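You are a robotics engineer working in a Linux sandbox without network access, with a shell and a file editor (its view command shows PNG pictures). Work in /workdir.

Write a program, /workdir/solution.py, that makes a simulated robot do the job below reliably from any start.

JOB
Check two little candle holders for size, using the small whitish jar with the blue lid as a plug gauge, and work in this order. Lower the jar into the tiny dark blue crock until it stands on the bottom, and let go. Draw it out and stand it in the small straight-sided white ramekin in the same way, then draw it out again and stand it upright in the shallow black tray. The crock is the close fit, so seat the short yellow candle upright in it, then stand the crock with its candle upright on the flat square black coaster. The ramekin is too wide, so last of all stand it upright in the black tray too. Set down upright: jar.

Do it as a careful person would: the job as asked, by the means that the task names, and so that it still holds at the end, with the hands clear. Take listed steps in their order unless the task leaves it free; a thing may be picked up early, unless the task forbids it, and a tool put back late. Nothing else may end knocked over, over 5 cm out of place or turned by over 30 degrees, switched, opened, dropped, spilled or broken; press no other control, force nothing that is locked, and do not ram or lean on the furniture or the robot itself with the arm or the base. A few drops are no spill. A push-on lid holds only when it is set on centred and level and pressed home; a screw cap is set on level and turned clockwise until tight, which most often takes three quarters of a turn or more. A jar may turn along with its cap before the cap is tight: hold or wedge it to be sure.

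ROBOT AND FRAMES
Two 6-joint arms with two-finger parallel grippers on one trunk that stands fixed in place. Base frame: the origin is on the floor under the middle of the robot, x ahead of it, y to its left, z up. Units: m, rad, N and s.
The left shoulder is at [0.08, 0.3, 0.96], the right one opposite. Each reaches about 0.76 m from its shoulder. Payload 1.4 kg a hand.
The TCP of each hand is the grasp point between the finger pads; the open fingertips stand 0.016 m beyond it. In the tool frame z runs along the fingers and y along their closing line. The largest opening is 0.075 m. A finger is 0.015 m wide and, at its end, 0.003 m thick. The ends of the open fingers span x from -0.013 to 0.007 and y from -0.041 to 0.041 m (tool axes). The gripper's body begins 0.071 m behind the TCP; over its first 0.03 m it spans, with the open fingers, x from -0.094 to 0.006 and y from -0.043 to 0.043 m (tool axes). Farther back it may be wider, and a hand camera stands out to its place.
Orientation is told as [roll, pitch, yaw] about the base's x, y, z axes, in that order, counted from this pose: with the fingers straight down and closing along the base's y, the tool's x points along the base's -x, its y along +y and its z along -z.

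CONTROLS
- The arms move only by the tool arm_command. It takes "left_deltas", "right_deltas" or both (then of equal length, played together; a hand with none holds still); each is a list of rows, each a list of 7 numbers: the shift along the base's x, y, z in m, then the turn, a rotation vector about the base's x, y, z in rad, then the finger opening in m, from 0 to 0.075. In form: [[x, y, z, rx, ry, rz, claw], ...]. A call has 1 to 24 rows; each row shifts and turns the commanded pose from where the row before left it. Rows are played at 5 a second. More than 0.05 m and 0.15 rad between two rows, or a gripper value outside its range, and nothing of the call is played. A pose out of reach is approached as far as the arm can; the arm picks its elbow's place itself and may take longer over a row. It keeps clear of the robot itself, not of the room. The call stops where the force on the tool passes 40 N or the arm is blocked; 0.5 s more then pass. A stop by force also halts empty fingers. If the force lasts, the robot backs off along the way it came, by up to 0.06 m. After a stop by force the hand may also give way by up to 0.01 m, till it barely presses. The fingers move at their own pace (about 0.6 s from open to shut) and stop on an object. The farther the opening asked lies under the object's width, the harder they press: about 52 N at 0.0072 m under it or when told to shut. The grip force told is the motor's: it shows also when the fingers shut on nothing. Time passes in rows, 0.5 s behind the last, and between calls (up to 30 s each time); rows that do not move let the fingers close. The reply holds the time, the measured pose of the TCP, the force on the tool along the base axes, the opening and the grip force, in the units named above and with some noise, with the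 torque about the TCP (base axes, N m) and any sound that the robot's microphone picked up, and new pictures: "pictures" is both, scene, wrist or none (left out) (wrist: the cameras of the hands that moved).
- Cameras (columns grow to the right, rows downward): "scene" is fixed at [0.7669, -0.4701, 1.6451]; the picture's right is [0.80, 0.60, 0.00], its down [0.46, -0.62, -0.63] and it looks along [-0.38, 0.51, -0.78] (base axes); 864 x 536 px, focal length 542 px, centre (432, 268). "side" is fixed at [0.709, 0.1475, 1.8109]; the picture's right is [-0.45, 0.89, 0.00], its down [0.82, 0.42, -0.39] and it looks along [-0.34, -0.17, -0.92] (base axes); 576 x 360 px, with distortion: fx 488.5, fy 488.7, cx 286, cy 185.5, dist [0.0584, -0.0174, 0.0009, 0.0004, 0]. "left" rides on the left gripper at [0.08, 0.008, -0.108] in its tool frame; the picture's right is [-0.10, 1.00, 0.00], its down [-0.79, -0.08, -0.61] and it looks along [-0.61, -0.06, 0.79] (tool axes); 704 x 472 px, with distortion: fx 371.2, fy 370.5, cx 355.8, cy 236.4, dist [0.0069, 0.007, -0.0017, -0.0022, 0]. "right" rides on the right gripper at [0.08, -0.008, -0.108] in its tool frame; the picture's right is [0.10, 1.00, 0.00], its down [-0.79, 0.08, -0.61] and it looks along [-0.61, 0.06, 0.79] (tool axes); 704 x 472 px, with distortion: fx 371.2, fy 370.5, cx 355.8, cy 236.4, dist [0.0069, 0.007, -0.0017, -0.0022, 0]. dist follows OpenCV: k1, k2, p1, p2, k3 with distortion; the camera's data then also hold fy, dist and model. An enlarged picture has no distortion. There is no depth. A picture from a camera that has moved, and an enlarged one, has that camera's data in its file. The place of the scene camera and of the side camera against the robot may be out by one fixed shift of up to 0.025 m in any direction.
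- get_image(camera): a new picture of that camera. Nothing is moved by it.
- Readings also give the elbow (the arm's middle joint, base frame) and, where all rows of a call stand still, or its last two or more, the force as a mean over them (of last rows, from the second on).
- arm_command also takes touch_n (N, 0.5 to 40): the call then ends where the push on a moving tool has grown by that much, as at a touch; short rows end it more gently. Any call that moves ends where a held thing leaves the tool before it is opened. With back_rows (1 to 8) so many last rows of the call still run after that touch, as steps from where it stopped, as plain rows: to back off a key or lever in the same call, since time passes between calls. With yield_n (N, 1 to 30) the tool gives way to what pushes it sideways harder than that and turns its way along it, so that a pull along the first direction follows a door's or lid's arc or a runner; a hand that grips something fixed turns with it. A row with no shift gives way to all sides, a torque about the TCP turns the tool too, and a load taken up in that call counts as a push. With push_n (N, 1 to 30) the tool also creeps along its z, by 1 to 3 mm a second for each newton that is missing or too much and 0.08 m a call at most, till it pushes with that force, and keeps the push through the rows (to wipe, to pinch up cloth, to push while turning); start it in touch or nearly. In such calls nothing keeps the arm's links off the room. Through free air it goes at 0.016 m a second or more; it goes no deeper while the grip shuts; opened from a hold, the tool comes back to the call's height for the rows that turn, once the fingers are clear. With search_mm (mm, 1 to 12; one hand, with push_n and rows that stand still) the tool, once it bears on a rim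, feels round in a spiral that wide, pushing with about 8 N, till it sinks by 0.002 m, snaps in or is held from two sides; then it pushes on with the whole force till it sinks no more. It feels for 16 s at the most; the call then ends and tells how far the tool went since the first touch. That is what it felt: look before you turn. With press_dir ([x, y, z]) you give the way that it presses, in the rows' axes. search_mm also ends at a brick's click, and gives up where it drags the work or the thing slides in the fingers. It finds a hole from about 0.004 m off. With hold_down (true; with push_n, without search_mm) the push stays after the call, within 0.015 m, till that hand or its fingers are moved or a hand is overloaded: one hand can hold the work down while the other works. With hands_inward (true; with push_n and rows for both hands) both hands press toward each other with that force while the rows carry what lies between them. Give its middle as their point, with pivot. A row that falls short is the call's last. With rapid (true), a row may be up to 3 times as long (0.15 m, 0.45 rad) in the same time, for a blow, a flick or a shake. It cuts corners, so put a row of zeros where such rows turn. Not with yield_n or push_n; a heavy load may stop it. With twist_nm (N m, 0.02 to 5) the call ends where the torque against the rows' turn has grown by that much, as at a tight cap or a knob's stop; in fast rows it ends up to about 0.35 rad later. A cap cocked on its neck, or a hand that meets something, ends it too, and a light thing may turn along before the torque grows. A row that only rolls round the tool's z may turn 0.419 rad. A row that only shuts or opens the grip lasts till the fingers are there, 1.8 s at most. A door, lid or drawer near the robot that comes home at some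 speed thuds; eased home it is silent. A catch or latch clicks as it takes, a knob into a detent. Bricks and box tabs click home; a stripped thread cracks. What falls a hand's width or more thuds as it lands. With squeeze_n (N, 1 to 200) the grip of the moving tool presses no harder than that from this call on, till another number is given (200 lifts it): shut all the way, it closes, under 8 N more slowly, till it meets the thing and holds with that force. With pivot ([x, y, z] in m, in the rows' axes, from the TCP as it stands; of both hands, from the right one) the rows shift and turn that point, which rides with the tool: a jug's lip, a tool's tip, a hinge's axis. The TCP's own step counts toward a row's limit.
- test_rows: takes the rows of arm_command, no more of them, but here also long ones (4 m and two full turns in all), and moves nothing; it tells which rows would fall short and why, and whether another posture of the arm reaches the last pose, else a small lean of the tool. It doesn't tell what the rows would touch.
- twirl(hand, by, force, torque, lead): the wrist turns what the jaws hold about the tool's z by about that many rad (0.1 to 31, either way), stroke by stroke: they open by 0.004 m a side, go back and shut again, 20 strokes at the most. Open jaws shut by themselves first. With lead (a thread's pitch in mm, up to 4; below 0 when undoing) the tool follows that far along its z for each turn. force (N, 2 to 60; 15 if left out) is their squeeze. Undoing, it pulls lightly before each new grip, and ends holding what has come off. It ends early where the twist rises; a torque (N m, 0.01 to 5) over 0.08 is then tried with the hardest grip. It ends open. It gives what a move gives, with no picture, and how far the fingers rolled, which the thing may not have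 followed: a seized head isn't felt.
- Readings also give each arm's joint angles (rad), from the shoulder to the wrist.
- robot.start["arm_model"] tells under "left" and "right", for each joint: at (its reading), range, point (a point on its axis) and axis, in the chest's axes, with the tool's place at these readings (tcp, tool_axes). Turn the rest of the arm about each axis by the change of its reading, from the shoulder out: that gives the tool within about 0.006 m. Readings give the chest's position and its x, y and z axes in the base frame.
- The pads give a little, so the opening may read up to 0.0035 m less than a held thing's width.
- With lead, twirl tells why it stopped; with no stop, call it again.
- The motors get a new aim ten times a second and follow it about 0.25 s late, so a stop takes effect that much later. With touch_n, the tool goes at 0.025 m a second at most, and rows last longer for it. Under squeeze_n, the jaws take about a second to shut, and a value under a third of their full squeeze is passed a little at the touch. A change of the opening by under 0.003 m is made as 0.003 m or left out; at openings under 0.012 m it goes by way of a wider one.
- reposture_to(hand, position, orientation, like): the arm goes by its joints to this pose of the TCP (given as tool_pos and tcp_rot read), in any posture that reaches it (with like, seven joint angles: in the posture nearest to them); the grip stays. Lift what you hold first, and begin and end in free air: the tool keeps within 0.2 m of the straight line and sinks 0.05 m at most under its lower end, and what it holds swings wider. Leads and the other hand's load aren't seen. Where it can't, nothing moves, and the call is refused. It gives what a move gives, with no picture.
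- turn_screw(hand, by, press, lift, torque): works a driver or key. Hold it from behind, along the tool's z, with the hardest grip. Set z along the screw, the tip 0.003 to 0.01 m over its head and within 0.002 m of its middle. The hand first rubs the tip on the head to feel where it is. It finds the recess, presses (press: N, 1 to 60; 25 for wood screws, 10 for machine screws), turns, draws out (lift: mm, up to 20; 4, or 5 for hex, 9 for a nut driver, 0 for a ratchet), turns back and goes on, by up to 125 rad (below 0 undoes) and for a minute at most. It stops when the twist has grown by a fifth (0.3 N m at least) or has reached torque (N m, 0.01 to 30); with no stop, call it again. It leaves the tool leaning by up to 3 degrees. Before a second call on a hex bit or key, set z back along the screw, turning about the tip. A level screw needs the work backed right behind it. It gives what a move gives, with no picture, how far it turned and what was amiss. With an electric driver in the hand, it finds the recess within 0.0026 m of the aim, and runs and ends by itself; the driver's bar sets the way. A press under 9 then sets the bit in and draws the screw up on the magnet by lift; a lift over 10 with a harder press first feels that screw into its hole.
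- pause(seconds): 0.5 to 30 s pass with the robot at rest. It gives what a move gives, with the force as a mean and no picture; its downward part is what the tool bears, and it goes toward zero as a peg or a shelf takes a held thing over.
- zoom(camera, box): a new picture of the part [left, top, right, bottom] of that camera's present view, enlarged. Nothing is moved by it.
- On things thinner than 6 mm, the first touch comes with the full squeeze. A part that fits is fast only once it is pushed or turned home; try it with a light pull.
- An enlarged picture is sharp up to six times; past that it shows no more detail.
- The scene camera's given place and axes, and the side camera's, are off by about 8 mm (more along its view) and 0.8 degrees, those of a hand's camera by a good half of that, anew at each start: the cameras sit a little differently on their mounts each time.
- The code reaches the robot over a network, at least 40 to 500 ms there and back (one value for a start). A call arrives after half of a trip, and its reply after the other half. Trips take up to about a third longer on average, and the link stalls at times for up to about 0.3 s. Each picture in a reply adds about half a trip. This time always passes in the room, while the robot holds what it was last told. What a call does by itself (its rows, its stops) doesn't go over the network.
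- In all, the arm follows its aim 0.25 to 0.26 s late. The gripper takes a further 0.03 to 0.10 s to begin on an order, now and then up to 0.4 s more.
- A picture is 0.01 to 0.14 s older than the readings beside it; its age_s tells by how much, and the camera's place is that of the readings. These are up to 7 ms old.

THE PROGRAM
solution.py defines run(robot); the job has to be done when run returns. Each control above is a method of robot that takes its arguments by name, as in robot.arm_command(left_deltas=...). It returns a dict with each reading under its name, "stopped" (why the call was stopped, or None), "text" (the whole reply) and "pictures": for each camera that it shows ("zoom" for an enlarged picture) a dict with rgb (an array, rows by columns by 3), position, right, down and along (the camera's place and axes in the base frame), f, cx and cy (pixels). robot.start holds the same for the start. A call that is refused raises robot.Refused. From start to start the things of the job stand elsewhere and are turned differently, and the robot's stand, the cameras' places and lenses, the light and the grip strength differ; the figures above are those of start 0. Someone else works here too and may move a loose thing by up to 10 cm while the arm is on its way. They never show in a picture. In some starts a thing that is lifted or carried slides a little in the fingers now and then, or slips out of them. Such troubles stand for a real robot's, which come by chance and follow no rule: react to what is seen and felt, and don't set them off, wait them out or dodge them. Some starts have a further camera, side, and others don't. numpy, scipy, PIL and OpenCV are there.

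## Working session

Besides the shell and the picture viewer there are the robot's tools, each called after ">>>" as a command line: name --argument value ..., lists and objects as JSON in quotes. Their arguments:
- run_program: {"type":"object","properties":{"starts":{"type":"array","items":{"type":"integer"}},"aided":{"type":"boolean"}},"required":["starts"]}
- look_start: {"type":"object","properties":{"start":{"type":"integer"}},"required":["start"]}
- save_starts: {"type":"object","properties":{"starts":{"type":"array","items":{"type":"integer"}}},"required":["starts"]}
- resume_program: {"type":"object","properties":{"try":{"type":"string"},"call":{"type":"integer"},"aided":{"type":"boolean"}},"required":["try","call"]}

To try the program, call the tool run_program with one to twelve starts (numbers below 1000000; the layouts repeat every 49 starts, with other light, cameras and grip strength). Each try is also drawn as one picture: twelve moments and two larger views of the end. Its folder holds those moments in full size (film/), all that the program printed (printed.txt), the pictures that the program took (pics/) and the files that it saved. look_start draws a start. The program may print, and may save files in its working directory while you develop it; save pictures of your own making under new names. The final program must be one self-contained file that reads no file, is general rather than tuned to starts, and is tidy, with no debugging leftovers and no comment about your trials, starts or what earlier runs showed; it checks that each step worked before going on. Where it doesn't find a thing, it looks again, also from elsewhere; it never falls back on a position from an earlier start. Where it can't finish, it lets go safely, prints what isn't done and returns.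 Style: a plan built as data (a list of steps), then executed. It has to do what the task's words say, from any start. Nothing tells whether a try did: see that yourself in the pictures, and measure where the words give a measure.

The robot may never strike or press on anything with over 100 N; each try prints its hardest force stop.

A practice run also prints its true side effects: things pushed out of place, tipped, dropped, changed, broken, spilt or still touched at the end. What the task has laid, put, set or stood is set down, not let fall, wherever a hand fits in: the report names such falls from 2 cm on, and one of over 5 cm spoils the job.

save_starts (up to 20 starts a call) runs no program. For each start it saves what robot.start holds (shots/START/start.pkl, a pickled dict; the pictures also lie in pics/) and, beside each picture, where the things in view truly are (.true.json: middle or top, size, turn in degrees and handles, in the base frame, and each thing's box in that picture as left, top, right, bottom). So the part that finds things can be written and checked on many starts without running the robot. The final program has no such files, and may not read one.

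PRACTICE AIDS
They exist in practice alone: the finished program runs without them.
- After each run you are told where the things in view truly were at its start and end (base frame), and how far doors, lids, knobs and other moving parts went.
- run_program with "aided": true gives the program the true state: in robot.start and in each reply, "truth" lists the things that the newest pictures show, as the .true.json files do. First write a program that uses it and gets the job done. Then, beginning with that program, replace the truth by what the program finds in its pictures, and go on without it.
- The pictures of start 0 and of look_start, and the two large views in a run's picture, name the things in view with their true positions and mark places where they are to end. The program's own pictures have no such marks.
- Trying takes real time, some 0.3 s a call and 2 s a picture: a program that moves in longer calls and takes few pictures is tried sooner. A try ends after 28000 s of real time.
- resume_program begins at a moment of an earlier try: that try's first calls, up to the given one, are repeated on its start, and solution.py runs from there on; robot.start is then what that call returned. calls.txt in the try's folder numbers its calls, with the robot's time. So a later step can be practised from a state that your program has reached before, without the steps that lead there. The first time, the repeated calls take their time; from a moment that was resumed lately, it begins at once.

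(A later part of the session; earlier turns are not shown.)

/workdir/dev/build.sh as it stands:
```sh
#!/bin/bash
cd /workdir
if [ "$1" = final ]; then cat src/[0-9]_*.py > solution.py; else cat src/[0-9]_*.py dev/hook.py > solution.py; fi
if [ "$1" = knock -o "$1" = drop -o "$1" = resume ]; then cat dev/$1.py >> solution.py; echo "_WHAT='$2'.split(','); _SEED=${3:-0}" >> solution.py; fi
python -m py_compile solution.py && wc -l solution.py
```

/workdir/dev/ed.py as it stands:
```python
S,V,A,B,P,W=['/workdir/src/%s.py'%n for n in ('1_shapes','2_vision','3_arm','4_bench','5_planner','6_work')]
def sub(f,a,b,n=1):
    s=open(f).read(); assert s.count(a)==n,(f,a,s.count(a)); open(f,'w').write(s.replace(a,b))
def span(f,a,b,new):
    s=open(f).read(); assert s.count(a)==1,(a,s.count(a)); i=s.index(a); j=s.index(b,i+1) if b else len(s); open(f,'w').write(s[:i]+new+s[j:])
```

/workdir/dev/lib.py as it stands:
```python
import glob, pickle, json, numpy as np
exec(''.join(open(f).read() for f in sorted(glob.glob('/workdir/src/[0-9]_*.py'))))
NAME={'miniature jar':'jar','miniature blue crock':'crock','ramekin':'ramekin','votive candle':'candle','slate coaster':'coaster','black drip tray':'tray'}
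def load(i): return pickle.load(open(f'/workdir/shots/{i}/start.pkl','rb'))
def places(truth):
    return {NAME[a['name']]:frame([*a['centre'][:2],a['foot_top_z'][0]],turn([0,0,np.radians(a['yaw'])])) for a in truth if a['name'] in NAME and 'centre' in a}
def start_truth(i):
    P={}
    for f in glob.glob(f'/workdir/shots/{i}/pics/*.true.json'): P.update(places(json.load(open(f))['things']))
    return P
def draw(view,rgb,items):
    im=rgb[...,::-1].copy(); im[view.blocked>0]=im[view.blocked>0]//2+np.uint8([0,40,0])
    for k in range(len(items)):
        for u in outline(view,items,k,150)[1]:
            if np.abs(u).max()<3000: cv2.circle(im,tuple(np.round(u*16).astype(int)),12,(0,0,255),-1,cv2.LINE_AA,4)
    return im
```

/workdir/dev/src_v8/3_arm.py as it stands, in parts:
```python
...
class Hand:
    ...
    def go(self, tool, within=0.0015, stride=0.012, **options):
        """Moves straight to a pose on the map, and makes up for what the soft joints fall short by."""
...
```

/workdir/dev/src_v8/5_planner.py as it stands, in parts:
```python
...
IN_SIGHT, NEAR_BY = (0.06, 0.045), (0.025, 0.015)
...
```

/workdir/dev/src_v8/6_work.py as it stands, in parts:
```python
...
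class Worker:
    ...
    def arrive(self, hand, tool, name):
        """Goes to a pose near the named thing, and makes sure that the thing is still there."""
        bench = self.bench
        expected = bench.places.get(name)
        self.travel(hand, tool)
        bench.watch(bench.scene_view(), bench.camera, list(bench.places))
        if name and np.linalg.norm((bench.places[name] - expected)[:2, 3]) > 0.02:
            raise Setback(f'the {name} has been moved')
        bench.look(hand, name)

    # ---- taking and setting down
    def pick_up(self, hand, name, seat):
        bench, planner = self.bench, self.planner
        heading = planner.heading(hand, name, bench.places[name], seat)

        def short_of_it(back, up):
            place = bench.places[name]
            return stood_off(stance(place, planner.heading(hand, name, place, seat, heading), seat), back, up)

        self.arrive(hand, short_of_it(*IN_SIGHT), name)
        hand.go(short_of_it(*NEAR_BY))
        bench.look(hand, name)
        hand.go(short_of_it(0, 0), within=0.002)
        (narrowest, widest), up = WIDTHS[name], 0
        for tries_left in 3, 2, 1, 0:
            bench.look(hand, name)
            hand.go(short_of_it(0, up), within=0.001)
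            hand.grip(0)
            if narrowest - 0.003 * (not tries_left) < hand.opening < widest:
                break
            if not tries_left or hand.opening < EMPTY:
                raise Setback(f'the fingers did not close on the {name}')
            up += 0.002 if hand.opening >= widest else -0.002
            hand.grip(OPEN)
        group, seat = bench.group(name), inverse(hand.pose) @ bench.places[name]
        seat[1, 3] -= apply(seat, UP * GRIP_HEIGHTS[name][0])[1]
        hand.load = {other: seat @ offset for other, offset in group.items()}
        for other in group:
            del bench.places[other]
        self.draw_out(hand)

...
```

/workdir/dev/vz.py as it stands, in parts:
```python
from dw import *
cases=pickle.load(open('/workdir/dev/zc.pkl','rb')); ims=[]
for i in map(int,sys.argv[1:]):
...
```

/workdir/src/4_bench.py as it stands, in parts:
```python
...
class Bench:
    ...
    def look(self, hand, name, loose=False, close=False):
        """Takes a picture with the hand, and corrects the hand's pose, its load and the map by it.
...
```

```bash
cd /workdir && grep -v '^  c' runs/031_start68/dbg.txt | cut -c1-230 | grep -A45 DROP | head -70
```

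```text
DROP jar row 11 [521 56 986]
SETBACK c125 the jar has slipped out of the fingers
HUNT c131 jar 0.93 [551 51 902] [0.64 0.76 -0.02] true [580 56 901] 90
W10 c131 unseen [] moved ['jar[4 -34]'] maperr ram[-28 -5] can[-25 -5] tra[-28 -6] coa[-25 -6] cro[-26 -5] jar[-29 -5] jar axis[0.64 0.76 -0.02] truetilt 90
MOVE left candle > None [525 -100 880] tilt 50 effort 1.0 
W11 c134 unseen [] moved [] maperr ram[-28 -5] can[-25 -5] tra[-28 -6] coa[-25 -6] cro[-26 -5] jar[-29 -5] jar axis[0.64 0.76 -0.02] truetilt 90
L21 c135 l candle: ram 0.93/0.5 can 0.98/0.5 coa 0.98/1.0 cro 0.93/0.8 jar 0.93/0.5 | jump[-1.4 -0.2 -0.3][0.3 -0.1 0.3] 0.5s 
L22 c140 l candle: can 0.88/0.4 coa 0.99/0.9 cro 0.94/0.8 jar 0.80/0.4 | jump[-0.3 0.3 -1.6][0.2 0.0 0.1] 0.4s 
SETBACK c143 the candle is not where it should be
L23 c143 l candle: can 0.00/0.0 coa 0.99/0.3 cro 0.83/0.7 jar 0.89/0.1 | jump[0.4 0.1 -0.5][0.1 0.1 -0.1] z-0.0 lean0.0 0.3s FAIL the candle is not where it should be
HUNT c149 candle 0.81 [533 -20 905] [0.03 -0.00 1.00] true [561 -15 905] 0
HUNT c150 jar 0.93 [551 51 902] [0.64 0.76 -0.02] true [580 56 901] 90
W12 c150 unseen [] moved ['candle[-4 1]', 'jar[1 -0]'] maperr ram[-27 -5] can[-29 -5] tra[-28 -6] coa[-26 -6] cro[-27 -5] jar[-29 -5] jar axis[0.64 0.76 -0.02] truetilt 90 candle axis[0.00 0.00 1.00] truetilt 0
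MOVE left candle > None [550 -100 880] tilt 55 effort 1.8 
W13 c153 unseen [] moved [] maperr ram[-27 -5] can[-29 -5] tra[-28 -6] coa[-26 -6] cro[-27 -5] jar[-29 -5] jar axis[0.64 0.76 -0.02] truetilt 90 candle axis[0.00 0.00 1.00] truetilt 0
L24 c154 l candle: ram 0.99/0.3 can 0.88/0.5 coa 0.98/1.0 cro 0.93/0.8 jar 0.81/0.5 | jump[-2.9 -0.3 0.0][0.1 -0.1 0.1] z-0.2 lean0.9 0.5s 
SETBACK c157 the candle is not where it should be
L25 c157 l candle: can 0.00/0.0 coa 0.98/0.5 cro 0.92/0.8 jar 0.75/0.5 | jump[0.6 -0.0 -0.2][0.1 0.1 -0.1] z-0.2 lean0.9 0.2s FAIL the candle is not where it should be
HUNT c163 candle 0.72 [532 -20 905] [0.03 -0.00 1.00] true [561 -15 905] 0
HUNT c164 jar 0.94 [551 51 902] [0.64 0.76 -0.02] true [580 56 901] 90
W14 c164 unseen [] moved ['candle[-3 0]', 'jar[-1 -0]'] maperr ram[-27 -5] can[-29 -5] tra[-28 -6] coa[-27 -6] cro[-27 -5] jar[-29 -5] jar axis[0.64 0.76 -0.02] truetilt 90 candle axis[0.00 0.00 1.00] truetilt 0
MOVE left candle > None [475 175 880] tilt 40 effort 2.2 
W15 c167 unseen [] moved [] maperr ram[-27 -5] can[-29 -5] tra[-28 -6] coa[-27 -6] cro[-27 -5] jar[-29 -5] jar axis[0.64 0.76 -0.02] truetilt 90 candle axis[0.00 0.00 1.00] truetilt 0
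L26 c168 l None: ram 0.93/1.0 can 0.89/0.7 coa 1.00/0.6 cro 0.89/1.0 jar 0.96/0.8 | jump[-26.4 -5.8 -0.4][1.2 -1.0 0.4] 2.1s 
MOVE left candle > None [550 -100 880] tilt 55 effort 1.6 
W16 c170 unseen [] moved [] maperr ram[-27 -6] can[-27 -5] tra[-28 -6] coa[-27 -6] cro[-27 -5] jar[-30 -5] jar axis[0.67 0.75 0.00] truetilt 90 candle axis[0.00 0.00 1.00] truetilt 0
L27 c171 l candle: ram 0.97/0.2 can 0.99/0.5 coa 0.98/1.0 cro 0.93/0.7 jar 0.82/0.4 | jump[-1.8 -0.7 -0.9][0.1 0.2 -0.2] z-0.3 lean0.8 0.5s 
SETBACK c177 the candle is not where it should be
L28 c177 l candle: can 0.00/0.0 coa 0.97/0.5 cro 0.94/0.7 jar 0.67/0.5 | jump[0.9 0.4 -0.7][0.1 0.0 -0.1] z-0.3 lean0.8 0.2s FAIL the candle is not where it should be
HUNT c183 candle 0.61 [533 -20 905] [0.03 -0.00 1.00] true [561 -15 905] 0
HUNT c184 jar 0.93 [551 51 902] [0.64 0.76 -0.02] true [580 56 901] 90
W17 c184 unseen [] moved ['candle[-3 0]', 'jar[2 -2]'] maperr ram[-27 -5] can[-29 -5] tra[-28 -6] coa[-27 -6] cro[-26 -4] jar[-29 -5] jar axis[0.64 0.76 -0.02] truetilt 90 candle axis[0.00 0.00 1.00] truetilt 0
MOVE left crock > None [475 175 880] tilt 30 effort 0.6 
W18 c187 unseen [] moved [] maperr ram[-27 -5] can[-29 -5] tra[-28 -6] coa[-27 -6] cro[-26 -4] jar[-29 -5] jar axis[0.64 0.76 -0.02] truetilt 90 candle axis[0.00 0.00 1.00] truetilt 0
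L29 c188 l crock: ram 0.89/0.7 can 0.93/0.7 tra 0.91/0.5 cro 0.90/1.0 jar 0.96/0.6 | jump[-3.4 -0.7 -1.5][0.0 -0.4 0.0] 0.5s 
L30 c191 l crock: ram 0.84/0.5 can 0.91/0.5 tra 0.91/0.5 cro 0.89/1.0 jar 0.95/0.5 | jump[-0.6 -0.5 -0.7][0.1 0.1 -0.2] 0.5s 
L31 c197 l crock: ram 0.93/0.5 can 0.88/0.5 tra 0.87/0.4 cro 0.83/1.0 jar 0.83/0.4 | jump[-0.1 0.2 -0.7][0.0 0.1 -0.1] 0.5s 
W19 c205 unseen [] moved [] maperr ram[-27 -4] can[-25 -5] tra[-27 -6] coa[-27 -6] jar[-29 -6] jar axis[0.63 0.78 0.01] truetilt 90 candle axis[-0.02 0.00 1.00] truetilt 0
L32 c206 l None: cro 0.92/0.8 ram 0.99/0.5 can 0.93/1.0 tra 0.97/0.5 jar 0.81/0.6 | jump[-0.1 0.0 1.1][0.0 -0.2 -0.0] slip[0.0 0.0 -0.0] lean0.7 0.4s 
L33 c212 l None: cro 0.93/0.8 ram 0.99/0.4 can 0.90/0.7 tra 0.99/0.5 jar 0.47/0.7 | jump[-0.2 0.1 -0.1][-0.0 -0.0 -0.1] slip[-0.1 -0.0 0.1] lean0.1 0.5s 
L34 c218 l None: cro 0.92/0.8 ram 0.99/0.4 can 0.96/0.5 tra 0.99/0.5 jar 0.92/0.8 | jump[0.2 0.5 -0.3][0.0 0.1 0.1] slip[-0.1 0.0 0.2] lean0.2 0.5s 
L35 c226 l crock: ram 0.94/0.9 can 0.94/1.0 tra 0.97/0.7 jar 0.83/0.4 cro 0.91/1.0 | jump[0.5 0.3 0.1][-0.0 -0.1 -0.0] z0.2 lean0.2 0.5s 
MOVE right jar > None [475 -150 880] tilt 130 effort 32.0 LYING
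W20 c231 unseen [] moved [] maperr ram[-28 -5] can[-26 -7] tra[-27 -6] coa[-27 -6] jar[-27 -5] cro[-27 -6] jar axis[0.66 0.75 -0.00] truetilt 90 candle axis[-0.01 0.01 1.00] truetilt 0
L36 c232 r None: ram 0.97/0.9 can 0.96/1.0 tra 0.88/0.5 jar 0.96/1.0 cro 0.72/0.3 | jump[-27.0 -4.6 5.0][-0.8 -0.6 1.9] 2.2s 
MOVE right candle > None [525 -100 880] tilt 40 effort 0.8 
```

```bash
cd /workdir && export OMP_NUM_THREADS=1 && cat > /tmp/p.py <<'E'
import sys; sys.path.insert(0,'/workdir/dev')
from ed import *
sub(W,"""        hand.go(short_of_it(*NEAR_BY))
        bench.look(hand, name)
""","""        hand.go(short_of_it(*NEAR_BY))
        bench.look(hand, name, close=True)
""")
sub(W,"""            bench.look(hand, name)
            hand.go(short_of_it(0, up), within=0.001)""","""            bench.look(hand, name, close=True)
            hand.go(short_of_it(0, up), within=0.001)""")
E
python /tmp/p.py; cat dev/tl.py; grep -v '^  c' runs/031_start64/dbg.txt | cut -c1-200 | grep -B3 -A2 'has been moved'; grep -v '^  c' runs/031_start65/dbg.txt | cut -c1-200 | grep -B3 -A2 'has been moved'
```

```text
from lib import *
import types,time,sys
rng=np.random.default_rng(int(sys.argv[1])+10)
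ROOM=float(sys.argv[2]) if len(sys.argv)>2 else 0.002
for i in range(int(sys.argv[1]),40,2):
    rb=types.SimpleNamespace(start=load(i)); H=[Hand(rb,h) for h in ('left','right')]; B=Bench(rb,H); v=View(rb.start['pictures']['scene']); B.places=start_truth(i); B.level_camera(v); pl=Planner(B,H); pl.find_table_spots(v); B.places=start_truth(i); out=[]; t=time.time()
    name=['jar','candle'][rng.integers(2)]; a,b=B.places[name][:3,3],B.places['crock'][:3,3]
    sh=SHAPES[name]
    while True:
        p=frame(a+(b-a)*rng.uniform()+np.r_[rng.normal(size=2)*0.04,0]); yaw=rng.integers(36); L=p@sh.toppled(36)[yaw]
        pts=apply(L,sh.grid.reshape(-1,3)); room=min(SHAPES[o].off_axis(apply(inverse(q),pts)).min()-SHAPES[o].rim for o,q in B.places.items() if o!=name)
        if ROOM<room<ROOM+0.02: break
    B.places[name]=L; B.refuted[name]=[]; fail=False
    for k in range(5):
        try: m=pl.next_move(Step(name,None))
        except Setback: fail=True; break
        g=pl.goal(m.holder,m.spot)@m.attitude
        z=inverse(m.grip.seat)[:3,2]; tilt=np.degrees(np.arctan2(z[0],-z[2]))
        a=pl.efforts(m.grip.hand,m.name,B.places[m.name],m.grip.seat,B.depth(m.name,B.places[m.name])).min(); b=pl.efforts(m.grip.hand,m.name,g,m.grip.seat,B.depth(m.name,g)).min()
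        out.append('%s%s>%s%.0f:%.0f,%.0f'%(m.grip.hand.side[0].upper(),m.name[:3],'up' if upright(g) else 'lie',tilt,a,b))
        B.put(B.group(m.name),g)
        if upright(g) and m.name==name: break
    near=min((SHAPES[o].off_axis(apply(inverse(q),pts)).min()-SHAPES[o].rim,o) for o,q in start_truth(i).items() if o!=name)
    print(i,name,np.round(p[:2,3],2),'near %s %.0f'%(near[1],near[0]*1000),'top toward',yaw*10,'%.0fs'%(time.time()-t),' '.join(out),'FAIL'*fail,flush=True)
L1 c8 r None: ram 0.94/1.0 jar 0.80/1.0 tra 0.85/0.6 | jump[-2.9 -5.9 5.2][0.4 -3.2 0.8] 1.5s 
MOVE right jar > crock [0 0 0] tilt 45 effort 0.6 
W4 c10 unseen [] moved ['jar[67 -17]'] maperr ram[-0 -11] cro[1 -11] can[1 -13] jar[0 -8] tra[-2 -9] coa[2 -13]
SETBACK c10 the jar has been moved
W5 c13 unseen [] moved [] maperr ram[-0 -11] cro[1 -11] can[1 -13] jar[0 -8] tra[-2 -9] coa[2 -13]
MOVE right jar > crock [0 0 0] tilt 55 effort 1.1 
MOVE right candle > crock [0 0 0] tilt 30 effort 0.5 
HUNT c198 candle 0.93 [490 -232 905] [0.00 0.02 1.00] true [484 -250 905] 0
W15 c198 unseen [] moved ['candle[-13 -50]'] maperr ram[7 17] cro[6 15] tra[5 14] coa[7 15] jar[4 18] can[6 17] candle axis[0.00 0.00 1.00] truetilt 0
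SETBACK c198 the candle has been moved
HUNT c202 candle 0.90 [490 -232 905] [0.01 0.01 1.00] true [484 -250 905] 0
W16 c202 unseen [] moved ['candle[-0 1]'] maperr ram[7 17] cro[6 15] tra[5 14] coa[7 15] jar[4 18] can[6 18] candle axis[0.00 0.00 1.00] truetilt 0
```

```bash
cd /workdir && dev/build.sh drop crock
```

```text
1798 solution.py
```

>>> run_program --starts '[66]' --aided true

```text
start 66: the program ran to its end; ended at 1500 s after 549 calls; force stops 0; side effects: none; picture: runs/032_start66/film.png
truly, at the start (base frame, m): miniature jar middle [0.435, 0.091, 0.917], turned 177.0 degrees; blue pot top [0.668, -0.124, 0.886], turned 168.0 degrees; ramekin top [0.594, -0.013, 0.888], turned 13.0 degrees; black drip tray middle [0.537, 0.234, 0.892], turned -23.0 degrees; votive candle middle [0.477, -0.164, 0.905], turned 2.0 degrees; miniature blue crock middle [0.668, -0.124, 0.908], turned 168.0 degrees; slate coaster middle [0.582, -0.314, 0.884], turned 71.0 degrees; ramekin middle [0.594, -0.013, 0.897], turned 13.0 degrees; canning table middle drawer middle [0.606, 0.4, 0.743], slid to 0.0 (shut 0.0, open 0.36); canning table right drawer middle [0.606, -0.193, 0.743], slid to 0.0 (shut 0.0, open 0.36)
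truly, at the end (base frame, m): miniature jar middle [0.6, 0.208, 0.921], turned -175.0 degrees; blue pot top [0.474, -0.27, 0.886], turned 128.0 degrees; ramekin top [0.593, -0.012, 0.888], turned 13.0 degrees; black drip tray middle [0.537, 0.234, 0.892], turned -23.0 degrees; votive candle middle [0.474, -0.268, 0.911], turned -28.0 degrees; miniature blue crock middle [0.474, -0.27, 0.908], turned 128.0 degrees; slate coaster middle [0.582, -0.314, 0.884], turned 71.0 degrees; ramekin middle [0.593, -0.012, 0.897], turned 13.0 degrees
truly, parts that move: canning table middle drawer slides from 0 (shut) to 360 (open) mm: 0 at the start, 0 to 0 on the way, 0 at the end; canning table right drawer slides from 0 (shut) to 360 (open) mm: 0 at the start, 0 to 0 on the way, 0 at the end; citrus press lever turns from 0 (shut) to 85 (open) degrees: 0 at the start, 0 to 0 on the way, 0 at the end; tortilla press lever turns from 0 (shut) to 100 (open) degrees: -0 at the start, -0 to -0 on the way, -0 at the end
Setback: the candle has been moved.
Setback: the crock has slipped out of the fingers.
Setback: the crock has slipped out of the fingers.
Setback: the crock is not where it should be.
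Setback: the right hand has no room to work with the crock there.
Setback: the crock is not where it should be.
Setback: the right hand has no room to work with the crock there.
Setback: the right hand has no room to work with the crock there.
recovered
```

```bash
cd /workdir && grep -v '^  c' runs/032_start66/dbg.txt | sed 's/maperr.*crock axis/crock axis/; s/| jump.*deg//' | cut -c1-210 | grep -A150 DROP | grep -v 'HUNT.*candle 0.[0-3]' | head -130
```

```text
DROP crock row 11 [597 -242 933]
SETBACK c225 the crock has slipped out of the fingers
HUNT c231 crock 0.89 [604 -219 908] [0.00 0.01 1.00] true [598 -216 908] 0
HUNT c232 candle 0.86 [603 -218 911] [-0.00 0.00 1.00] true [597 -215 911] 0
W16 c232 unseen [] moved ['crock[7 22]', 'candle[6 24]'] crock axis[0.00 0.00 1.00] truetilt 0 candle axis[0.00 0.00 1.00] truetilt 0
UPRIGHT, again
MOVE right crock > coaster [0 0 0] tilt 35 effort 0.1 
HUNT c235 crock 0.37 [604 -219 908] [0.00 -0.00 1.00] true [598 -216 908] 0
HUNT c236 candle 0.40 [586 -194 905] [0.34 -0.91 -0.23] true [597 -215 911] 0
W17 c236 unseen ['crock', 'candle'] moved [] crock axis[0.00 0.00 1.00] truetilt 0 candle axis[0.00 0.00 1.00] truetilt 0
L37 c237 r crock: ram 0.96/0.9 coa 0.90/0.8 cro 0.87/1.0 can 0.83/0.5 | jump[2.9 -0.2 0.8][0.2 -1.1 0.1] z-0.4 lean0.4 0.4s 
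L38 c241 r crock: ram 0.95/0.5 coa 0.87/0.6 cro 0.92/1.0 can 0.00/0.5 | jump[-0.5 0.2 0.5][-0.2 0.2 -0.1] z-0.1 lean0.1 0.4s 
L39 c244 r crock: ram 0.94/0.4 coa 0.94/0.5 cro 0.89/1.0 can 0.00/0.5 | jump[0.0 -0.0 0.5][-0.0 0.0 -0.0] z-0.0 lean0.1 0.4s 
DROP crock row 10 [575 -271 921]
SETBACK c251 the crock has slipped out of the fingers
HUNT c256 crock 0.80 [560 -205 908] [-0.37 0.93 -0.00] true [555 -202 907] 88
W18 c259 unseen ['candle'] moved ['crock[-3 41]', 'candle[-5 46]'] crock axis[-0.37 0.93 -0.00] truetilt 88 candle axis[-0.36 0.93 0.03] truetilt 91
W19 c265 unseen ['candle'] moved [] crock axis[-0.37 0.93 -0.00] truetilt 88 candle axis[-0.36 0.93 0.03] truetilt 91
W20 c271 unseen ['candle'] moved [] crock axis[-0.37 0.93 -0.00] truetilt 88 candle axis[-0.36 0.93 0.03] truetilt 91
W21 c276 unseen ['candle'] moved [] crock axis[-0.37 0.93 -0.00] truetilt 88 candle axis[-0.36 0.93 0.03] truetilt 91
W22 c279 unseen ['candle'] moved [] crock axis[-0.37 0.93 -0.00] truetilt 88 candle axis[-0.36 0.93 0.03] truetilt 91
W23 c282 unseen ['candle'] moved [] crock axis[-0.37 0.93 -0.00] truetilt 88 candle axis[-0.36 0.93 0.03] truetilt 91
W24 c286 unseen ['candle'] moved [] crock axis[-0.37 0.93 -0.00] truetilt 88 candle axis[-0.36 0.93 0.03] truetilt 91
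W25 c288 unseen ['candle'] moved [] crock axis[-0.37 0.93 -0.00] truetilt 88 candle axis[-0.36 0.93 0.03] truetilt 91
W26 c291 unseen ['candle'] moved [] crock axis[-0.37 0.93 -0.00] truetilt 88 candle axis[-0.36 0.93 0.03] truetilt 91
MOVE right crock > None [475 -275 880] tilt -40 effort 9.0 
W27 c298 unseen ['candle'] moved [] crock axis[-0.37 0.93 -0.00] truetilt 88 candle axis[-0.36 0.93 0.03] truetilt 91
SETBACK c299 the crock is not where it should be
L40 c299 r crock: coa 0.12/0.4 cro 0.34/1.0 can 0.78/0.9 | jump[0.4 0.1 0.4][-0.1 -0.1 -0.0] z27.9 lean90.0 0.4s FAIL the crock is not where it should be
HUNT c304 crock 0.73 [560 -205 908] [-0.37 0.93 0.00] true [555 -202 907] 88
W28 c307 unseen ['candle'] moved ['crock[0 -0]', 'candle[0 -0]'] crock axis[-0.37 0.93 0.00] truetilt 88 candle axis[-0.36 0.93 0.03] truetilt 91
W29 c313 unseen ['candle'] moved [] crock axis[-0.37 0.93 0.00] truetilt 88 candle axis[-0.36 0.93 0.03] truetilt 91
W30 c319 unseen ['candle'] moved [] crock axis[-0.37 0.93 0.00] truetilt 88 candle axis[-0.36 0.93 0.03] truetilt 91
W31 c326 unseen ['candle'] moved [] crock axis[-0.37 0.93 0.00] truetilt 88 candle axis[-0.36 0.93 0.03] truetilt 91
W32 c328 unseen ['candle'] moved [] crock axis[-0.37 0.93 0.00] truetilt 88 candle axis[-0.36 0.93 0.03] truetilt 91
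W33 c331 unseen [] moved ['candle[-9 -25]'] crock axis[-0.37 0.93 0.00] truetilt 88 candle axis[1.00 0.00 0.00] truetilt 91
MOVE right crock > None [575 -175 880] tilt 60 effort 9.1 
W34 c337 unseen ['candle'] moved [] crock axis[-0.37 0.93 0.00] truetilt 88 candle axis[1.00 0.00 0.00] truetilt 91
L41 c338 r None: ram 0.99/1.0 tra 0.91/0.2 coa 0.74/1.0 jar 0.85/0.2 cro 0.71/1.0 can 0.00/0.7 | jump[4.4 -0.3 10.0][0.2 -4.5 -0.5] 1.9s 
MOVE right crock > None [500 -175 880] tilt -40 effort 12.5 
W35 c341 unseen ['candle'] moved [] crock axis[-0.31 0.95 0.00] truetilt 88 candle axis[1.00 0.00 0.00] truetilt 91
L42 c342 r crock: coa 0.94/0.4 cro 0.22/1.0 can 0.87/0.1 | jump[-2.6 3.3 -3.7][0.4 -0.1 0.1] z22.2 lean86.4 0.3s 
SETBACK c342 the right hand has no room to work with the crock there
HUNT c347 crock 0.69 [558 -208 915] [-0.23 0.91 -0.34] true [555 -202 907] 88
W36 c350 unseen ['candle'] moved ['crock[-5 -3]'] crock axis[-0.23 0.91 -0.34] truetilt 88 candle axis[1.00 -0.04 0.01] truetilt 91
W37 c356 unseen ['candle'] moved [] crock axis[-0.23 0.91 -0.34] truetilt 88 candle axis[1.00 -0.04 0.01] truetilt 91
W38 c362 unseen ['candle'] moved [] crock axis[-0.23 0.91 -0.34] truetilt 88 candle axis[1.00 -0.04 0.01] truetilt 91
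W39 c366 unseen ['candle'] moved [] crock axis[-0.23 0.91 -0.34] truetilt 88 candle axis[1.00 -0.04 0.01] truetilt 91
W40 c369 unseen ['candle'] moved [] crock axis[-0.23 0.91 -0.34] truetilt 88 candle axis[1.00 -0.04 0.01] truetilt 91
W41 c372 unseen ['candle'] moved [] crock axis[-0.23 0.91 -0.34] truetilt 88 candle axis[1.00 -0.04 0.01] truetilt 91
W42 c376 unseen ['candle'] moved [] crock axis[-0.23 0.91 -0.34] truetilt 88 candle axis[1.00 -0.04 0.01] truetilt 91
W43 c379 unseen ['candle'] moved [] crock axis[-0.23 0.91 -0.34] truetilt 88 candle axis[1.00 -0.04 0.01] truetilt 91
W44 c382 unseen ['candle'] moved [] crock axis[-0.23 0.91 -0.34] truetilt 88 candle axis[1.00 -0.04 0.01] truetilt 91
MOVE right crock > None [450 -125 880] tilt -80 effort 17.8 LYING
W45 c389 unseen ['candle'] moved [] crock axis[-0.23 0.91 -0.34] truetilt 88 candle axis[1.00 -0.04 0.01] truetilt 91
SETBACK c390 the crock is not where it should be
L43 c390 r crock: coa 0.06/0.6 cro 0.24/1.0 can 0.76/0.1 | jump[0.5 0.1 0.1][-0.0 -0.2 0.0] z44.6 lean109.8 0.4s FAIL the crock is not where it should be
HUNT c395 crock 0.60 [558 -208 915] [-0.23 0.91 -0.34] true [555 -202 907] 88
W46 c398 unseen ['candle'] moved ['crock[-0 -0]'] crock axis[-0.23 0.91 -0.34] truetilt 88 candle axis[1.00 -0.04 0.01] truetilt 91
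W47 c404 unseen ['candle'] moved [] crock axis[-0.23 0.91 -0.34] truetilt 88 candle axis[1.00 -0.04 0.01] truetilt 91
W48 c410 unseen ['candle'] moved [] crock axis[-0.23 0.91 -0.34] truetilt 88 candle axis[1.00 -0.04 0.01] truetilt 91
W49 c414 unseen ['candle'] moved [] crock axis[-0.23 0.91 -0.34] truetilt 88 candle axis[1.00 -0.04 0.01] truetilt 91
W50 c417 unseen ['candle'] moved [] crock axis[-0.23 0.91 -0.34] truetilt 88 candle axis[1.00 -0.04 0.01] truetilt 91
W51 c420 unseen ['candle'] moved [] crock axis[-0.23 0.91 -0.34] truetilt 88 candle axis[1.00 -0.04 0.01] truetilt 91
W52 c424 unseen ['candle'] moved [] crock axis[-0.23 0.91 -0.34] truetilt 88 candle axis[1.00 -0.04 0.01] truetilt 91
W53 c426 unseen ['candle'] moved [] crock axis[-0.23 0.91 -0.34] truetilt 88 candle axis[1.00 -0.04 0.01] truetilt 91
W54 c429 unseen ['candle'] moved [] crock axis[-0.23 0.91 -0.34] truetilt 88 candle axis[1.00 -0.04 0.01] truetilt 91
MOVE right crock > None [450 -25 880] tilt 100 effort 18.3 LYING
HUNT c435 crock 0.56 [558 -208 915] [-0.24 0.92 -0.31] true [555 -202 907] 88
HUNT c437 candle 0.67 [509 -178 905] [0.61 -0.76 -0.24] true [551 -192 904] 91
W55 c437 unseen ['crock'] moved ['candle[-65 90]'] crock axis[-0.23 0.91 -0.34] truetilt 88 candle axis[0.61 -0.76 -0.24] truetilt 91
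L44 c438 r crock: ram 0.89/0.3 tra 0.00/0.0 jar 0.00/0.0 cro 0.65/0.9 can 0.00/0.9 | jump[-1.5 -4.6 13.7][-0.6 -0.7 0.0] z39.2 lean107.5 0.5s 
SETBACK c438 the right hand has no room to work with the crock there
HUNT c443 crock 0.64 [558 -209 916] [-0.20 0.90 -0.39] true [555 -202 907] 88
W56 c446 unseen ['candle'] moved ['crock[-1 -1]'] crock axis[-0.20 0.90 -0.39] truetilt 88 candle axis[0.61 -0.76 -0.24] truetilt 91
HUNT c453 candle 0.44 [277 -395 906] [0.07 0.05 -1.00] true [551 -192 904] 91
W57 c453 unseen [] moved ['candle[-218 -237]'] crock axis[-0.20 0.90 -0.39] truetilt 88 candle axis[0.07 0.05 -1.00] truetilt 91
MOVE right crock > None [500 -250 880] tilt -80 effort 16.8 LYING
W58 c457 unseen ['candle'] moved [] crock axis[-0.20 0.90 -0.39] truetilt 88 candle axis[0.07 0.05 -1.00] truetilt 91
L45 c458 r None: ram 0.97/1.0 tra 0.78/0.3 coa 0.74/1.0 jar 0.92/0.4 cro 0.48/1.0 | jump[4.4 -0.9 12.1][0.2 -4.2 -0.3] 1.7s 
MOVE right crock > None [450 -250 880] tilt -80 effort 19.4 LYING
W59 c461 unseen ['candle'] moved [] crock axis[-0.13 0.92 -0.36] truetilt 88 candle axis[0.07 0.05 -1.00] truetilt 91
L46 c462 r crock: coa 0.97/0.6 cro 0.23/1.0 | jump[-4.3 1.7 -3.5][0.4 -0.0 0.2] z31.3 lean105.0 0.3s 
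SETBACK c462 the right hand has no room to work with the crock there
HUNT c467 crock 0.59 [560 -205 908] [-0.37 0.93 -0.00] true [555 -202 907] 88
W60 c470 unseen ['candle'] moved ['crock[4 1]'] crock axis[-0.37 0.93 -0.00] truetilt 88 candle axis[0.07 0.05 -1.00] truetilt 91
W61 c476 unseen ['candle'] moved [] crock axis[-0.37 0.93 -0.00] truetilt 88 candle axis[0.07 0.05 -1.00] truetilt 91
W62 c484 unseen ['candle'] moved [] crock axis[-0.37 0.93 -0.00] truetilt 88 candle axis[0.07 0.05 -1.00] truetilt 91
W63 c489 unseen ['candle'] moved [] crock axis[-0.37 0.93 -0.00] truetilt 88 candle axis[0.07 0.05 -1.00] truetilt 91
W64 c491 unseen ['candle'] moved [] crock axis[-0.37 0.93 -0.00] truetilt 88 candle axis[0.07 0.05 -1.00] truetilt 91
W65 c494 unseen ['candle'] moved [] crock axis[-0.37 0.93 -0.00] truetilt 88 candle axis[0.07 0.05 -1.00] truetilt 91
W66 c498 unseen ['candle'] moved [] crock axis[-0.37 0.93 -0.00] truetilt 88 candle axis[0.07 0.05 -1.00] truetilt 91
W67 c501 unseen ['candle'] moved [] crock axis[-0.37 0.93 -0.00] truetilt 88 candle axis[0.07 0.05 -1.00] truetilt 91
W68 c503 unseen ['candle'] moved [] crock axis[-0.37 0.93 -0.00] truetilt 88 candle axis[0.07 0.05 -1.00] truetilt 91
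MOVE right crock > None [475 -275 880] tilt -40 effort 8.6 
W69 c509 unseen ['candle'] moved [] crock axis[-0.37 0.93 -0.00] truetilt 88 candle axis[0.07 0.05 -1.00] truetilt 91
L47 c510 r crock: coa 0.96/0.5 cro 0.36/1.0 | jump[0.7 -0.5 -1.0][0.2 -0.6 -0.4] z26.7 lean89.1 0.3s 
L48 c514 r crock: coa 1.00/0.2 cro 0.38/1.0 | jump[-0.2 0.8 0.5][0.0 -0.1 0.1] z26.8 lean89.7 0.3s 
L49 c517 r crock: coa 1.00/0.1 cro 0.31/1.0 | jump[-0.5 -0.3 0.4][0.0 -0.0 -0.0] z27.4 lean90.5 0.3s 
W70 c529 unseen ['coaster', 'candle'] moved [] maperr ram[9 -1] tra[5 -4] coa[7 -8] jar[8 -2] can[-206 -150] candle axis[0.07 0.05 -1.00] truetilt 3
L50 c530 r None: cro 0.36/0.7 coa 0.59/0.6 | jump[0.1 -4.0 -2.4][-0.4 -0.4 0.4] slip[-0.1 -0.4 -1.6] lean0.5 0.3s 
L51 c534 r None: cro 0.36/0.7 coa 0.93/0.7 | jump[-1.0 -0.6 -1.8][-0.4 -1.7 0.2] slip[-0.1 -0.0 -0.1] lean2.2 0.3s 
L52 c537 r None: cro 0.36/0.7 coa 0.95/0.8 | jump[-0.4 1.0 2.1][0.0 0.3 -0.0] slip[-0.0 -0.0 -0.1] lean1.1 0.3s 
L53 c545 r crock: coa 0.95/1.0 can 0.00/0.0 cro 0.46/1.0 | jump[0.9 0.6 0.0][-0.3 -0.2 -0.1] z-0.4 lean1.1 0.3s 
HUNT c548 crock 0.54 [479 -272 908] [-0.00 0.00 1.00] true [474 -270 908] 0
HUNT c549 candle 0.82 [479 -271 911] [0.00 -0.00 1.00] true [474 -268 911] 0
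W71 c549 unseen [] moved ['candle[204 126]', 'crock[-0 4]'] crock axis[0.00 0.00 1.00] truetilt 0 candle axis[0.00 0.00 1.00] truetilt 0
RECOVERED
```

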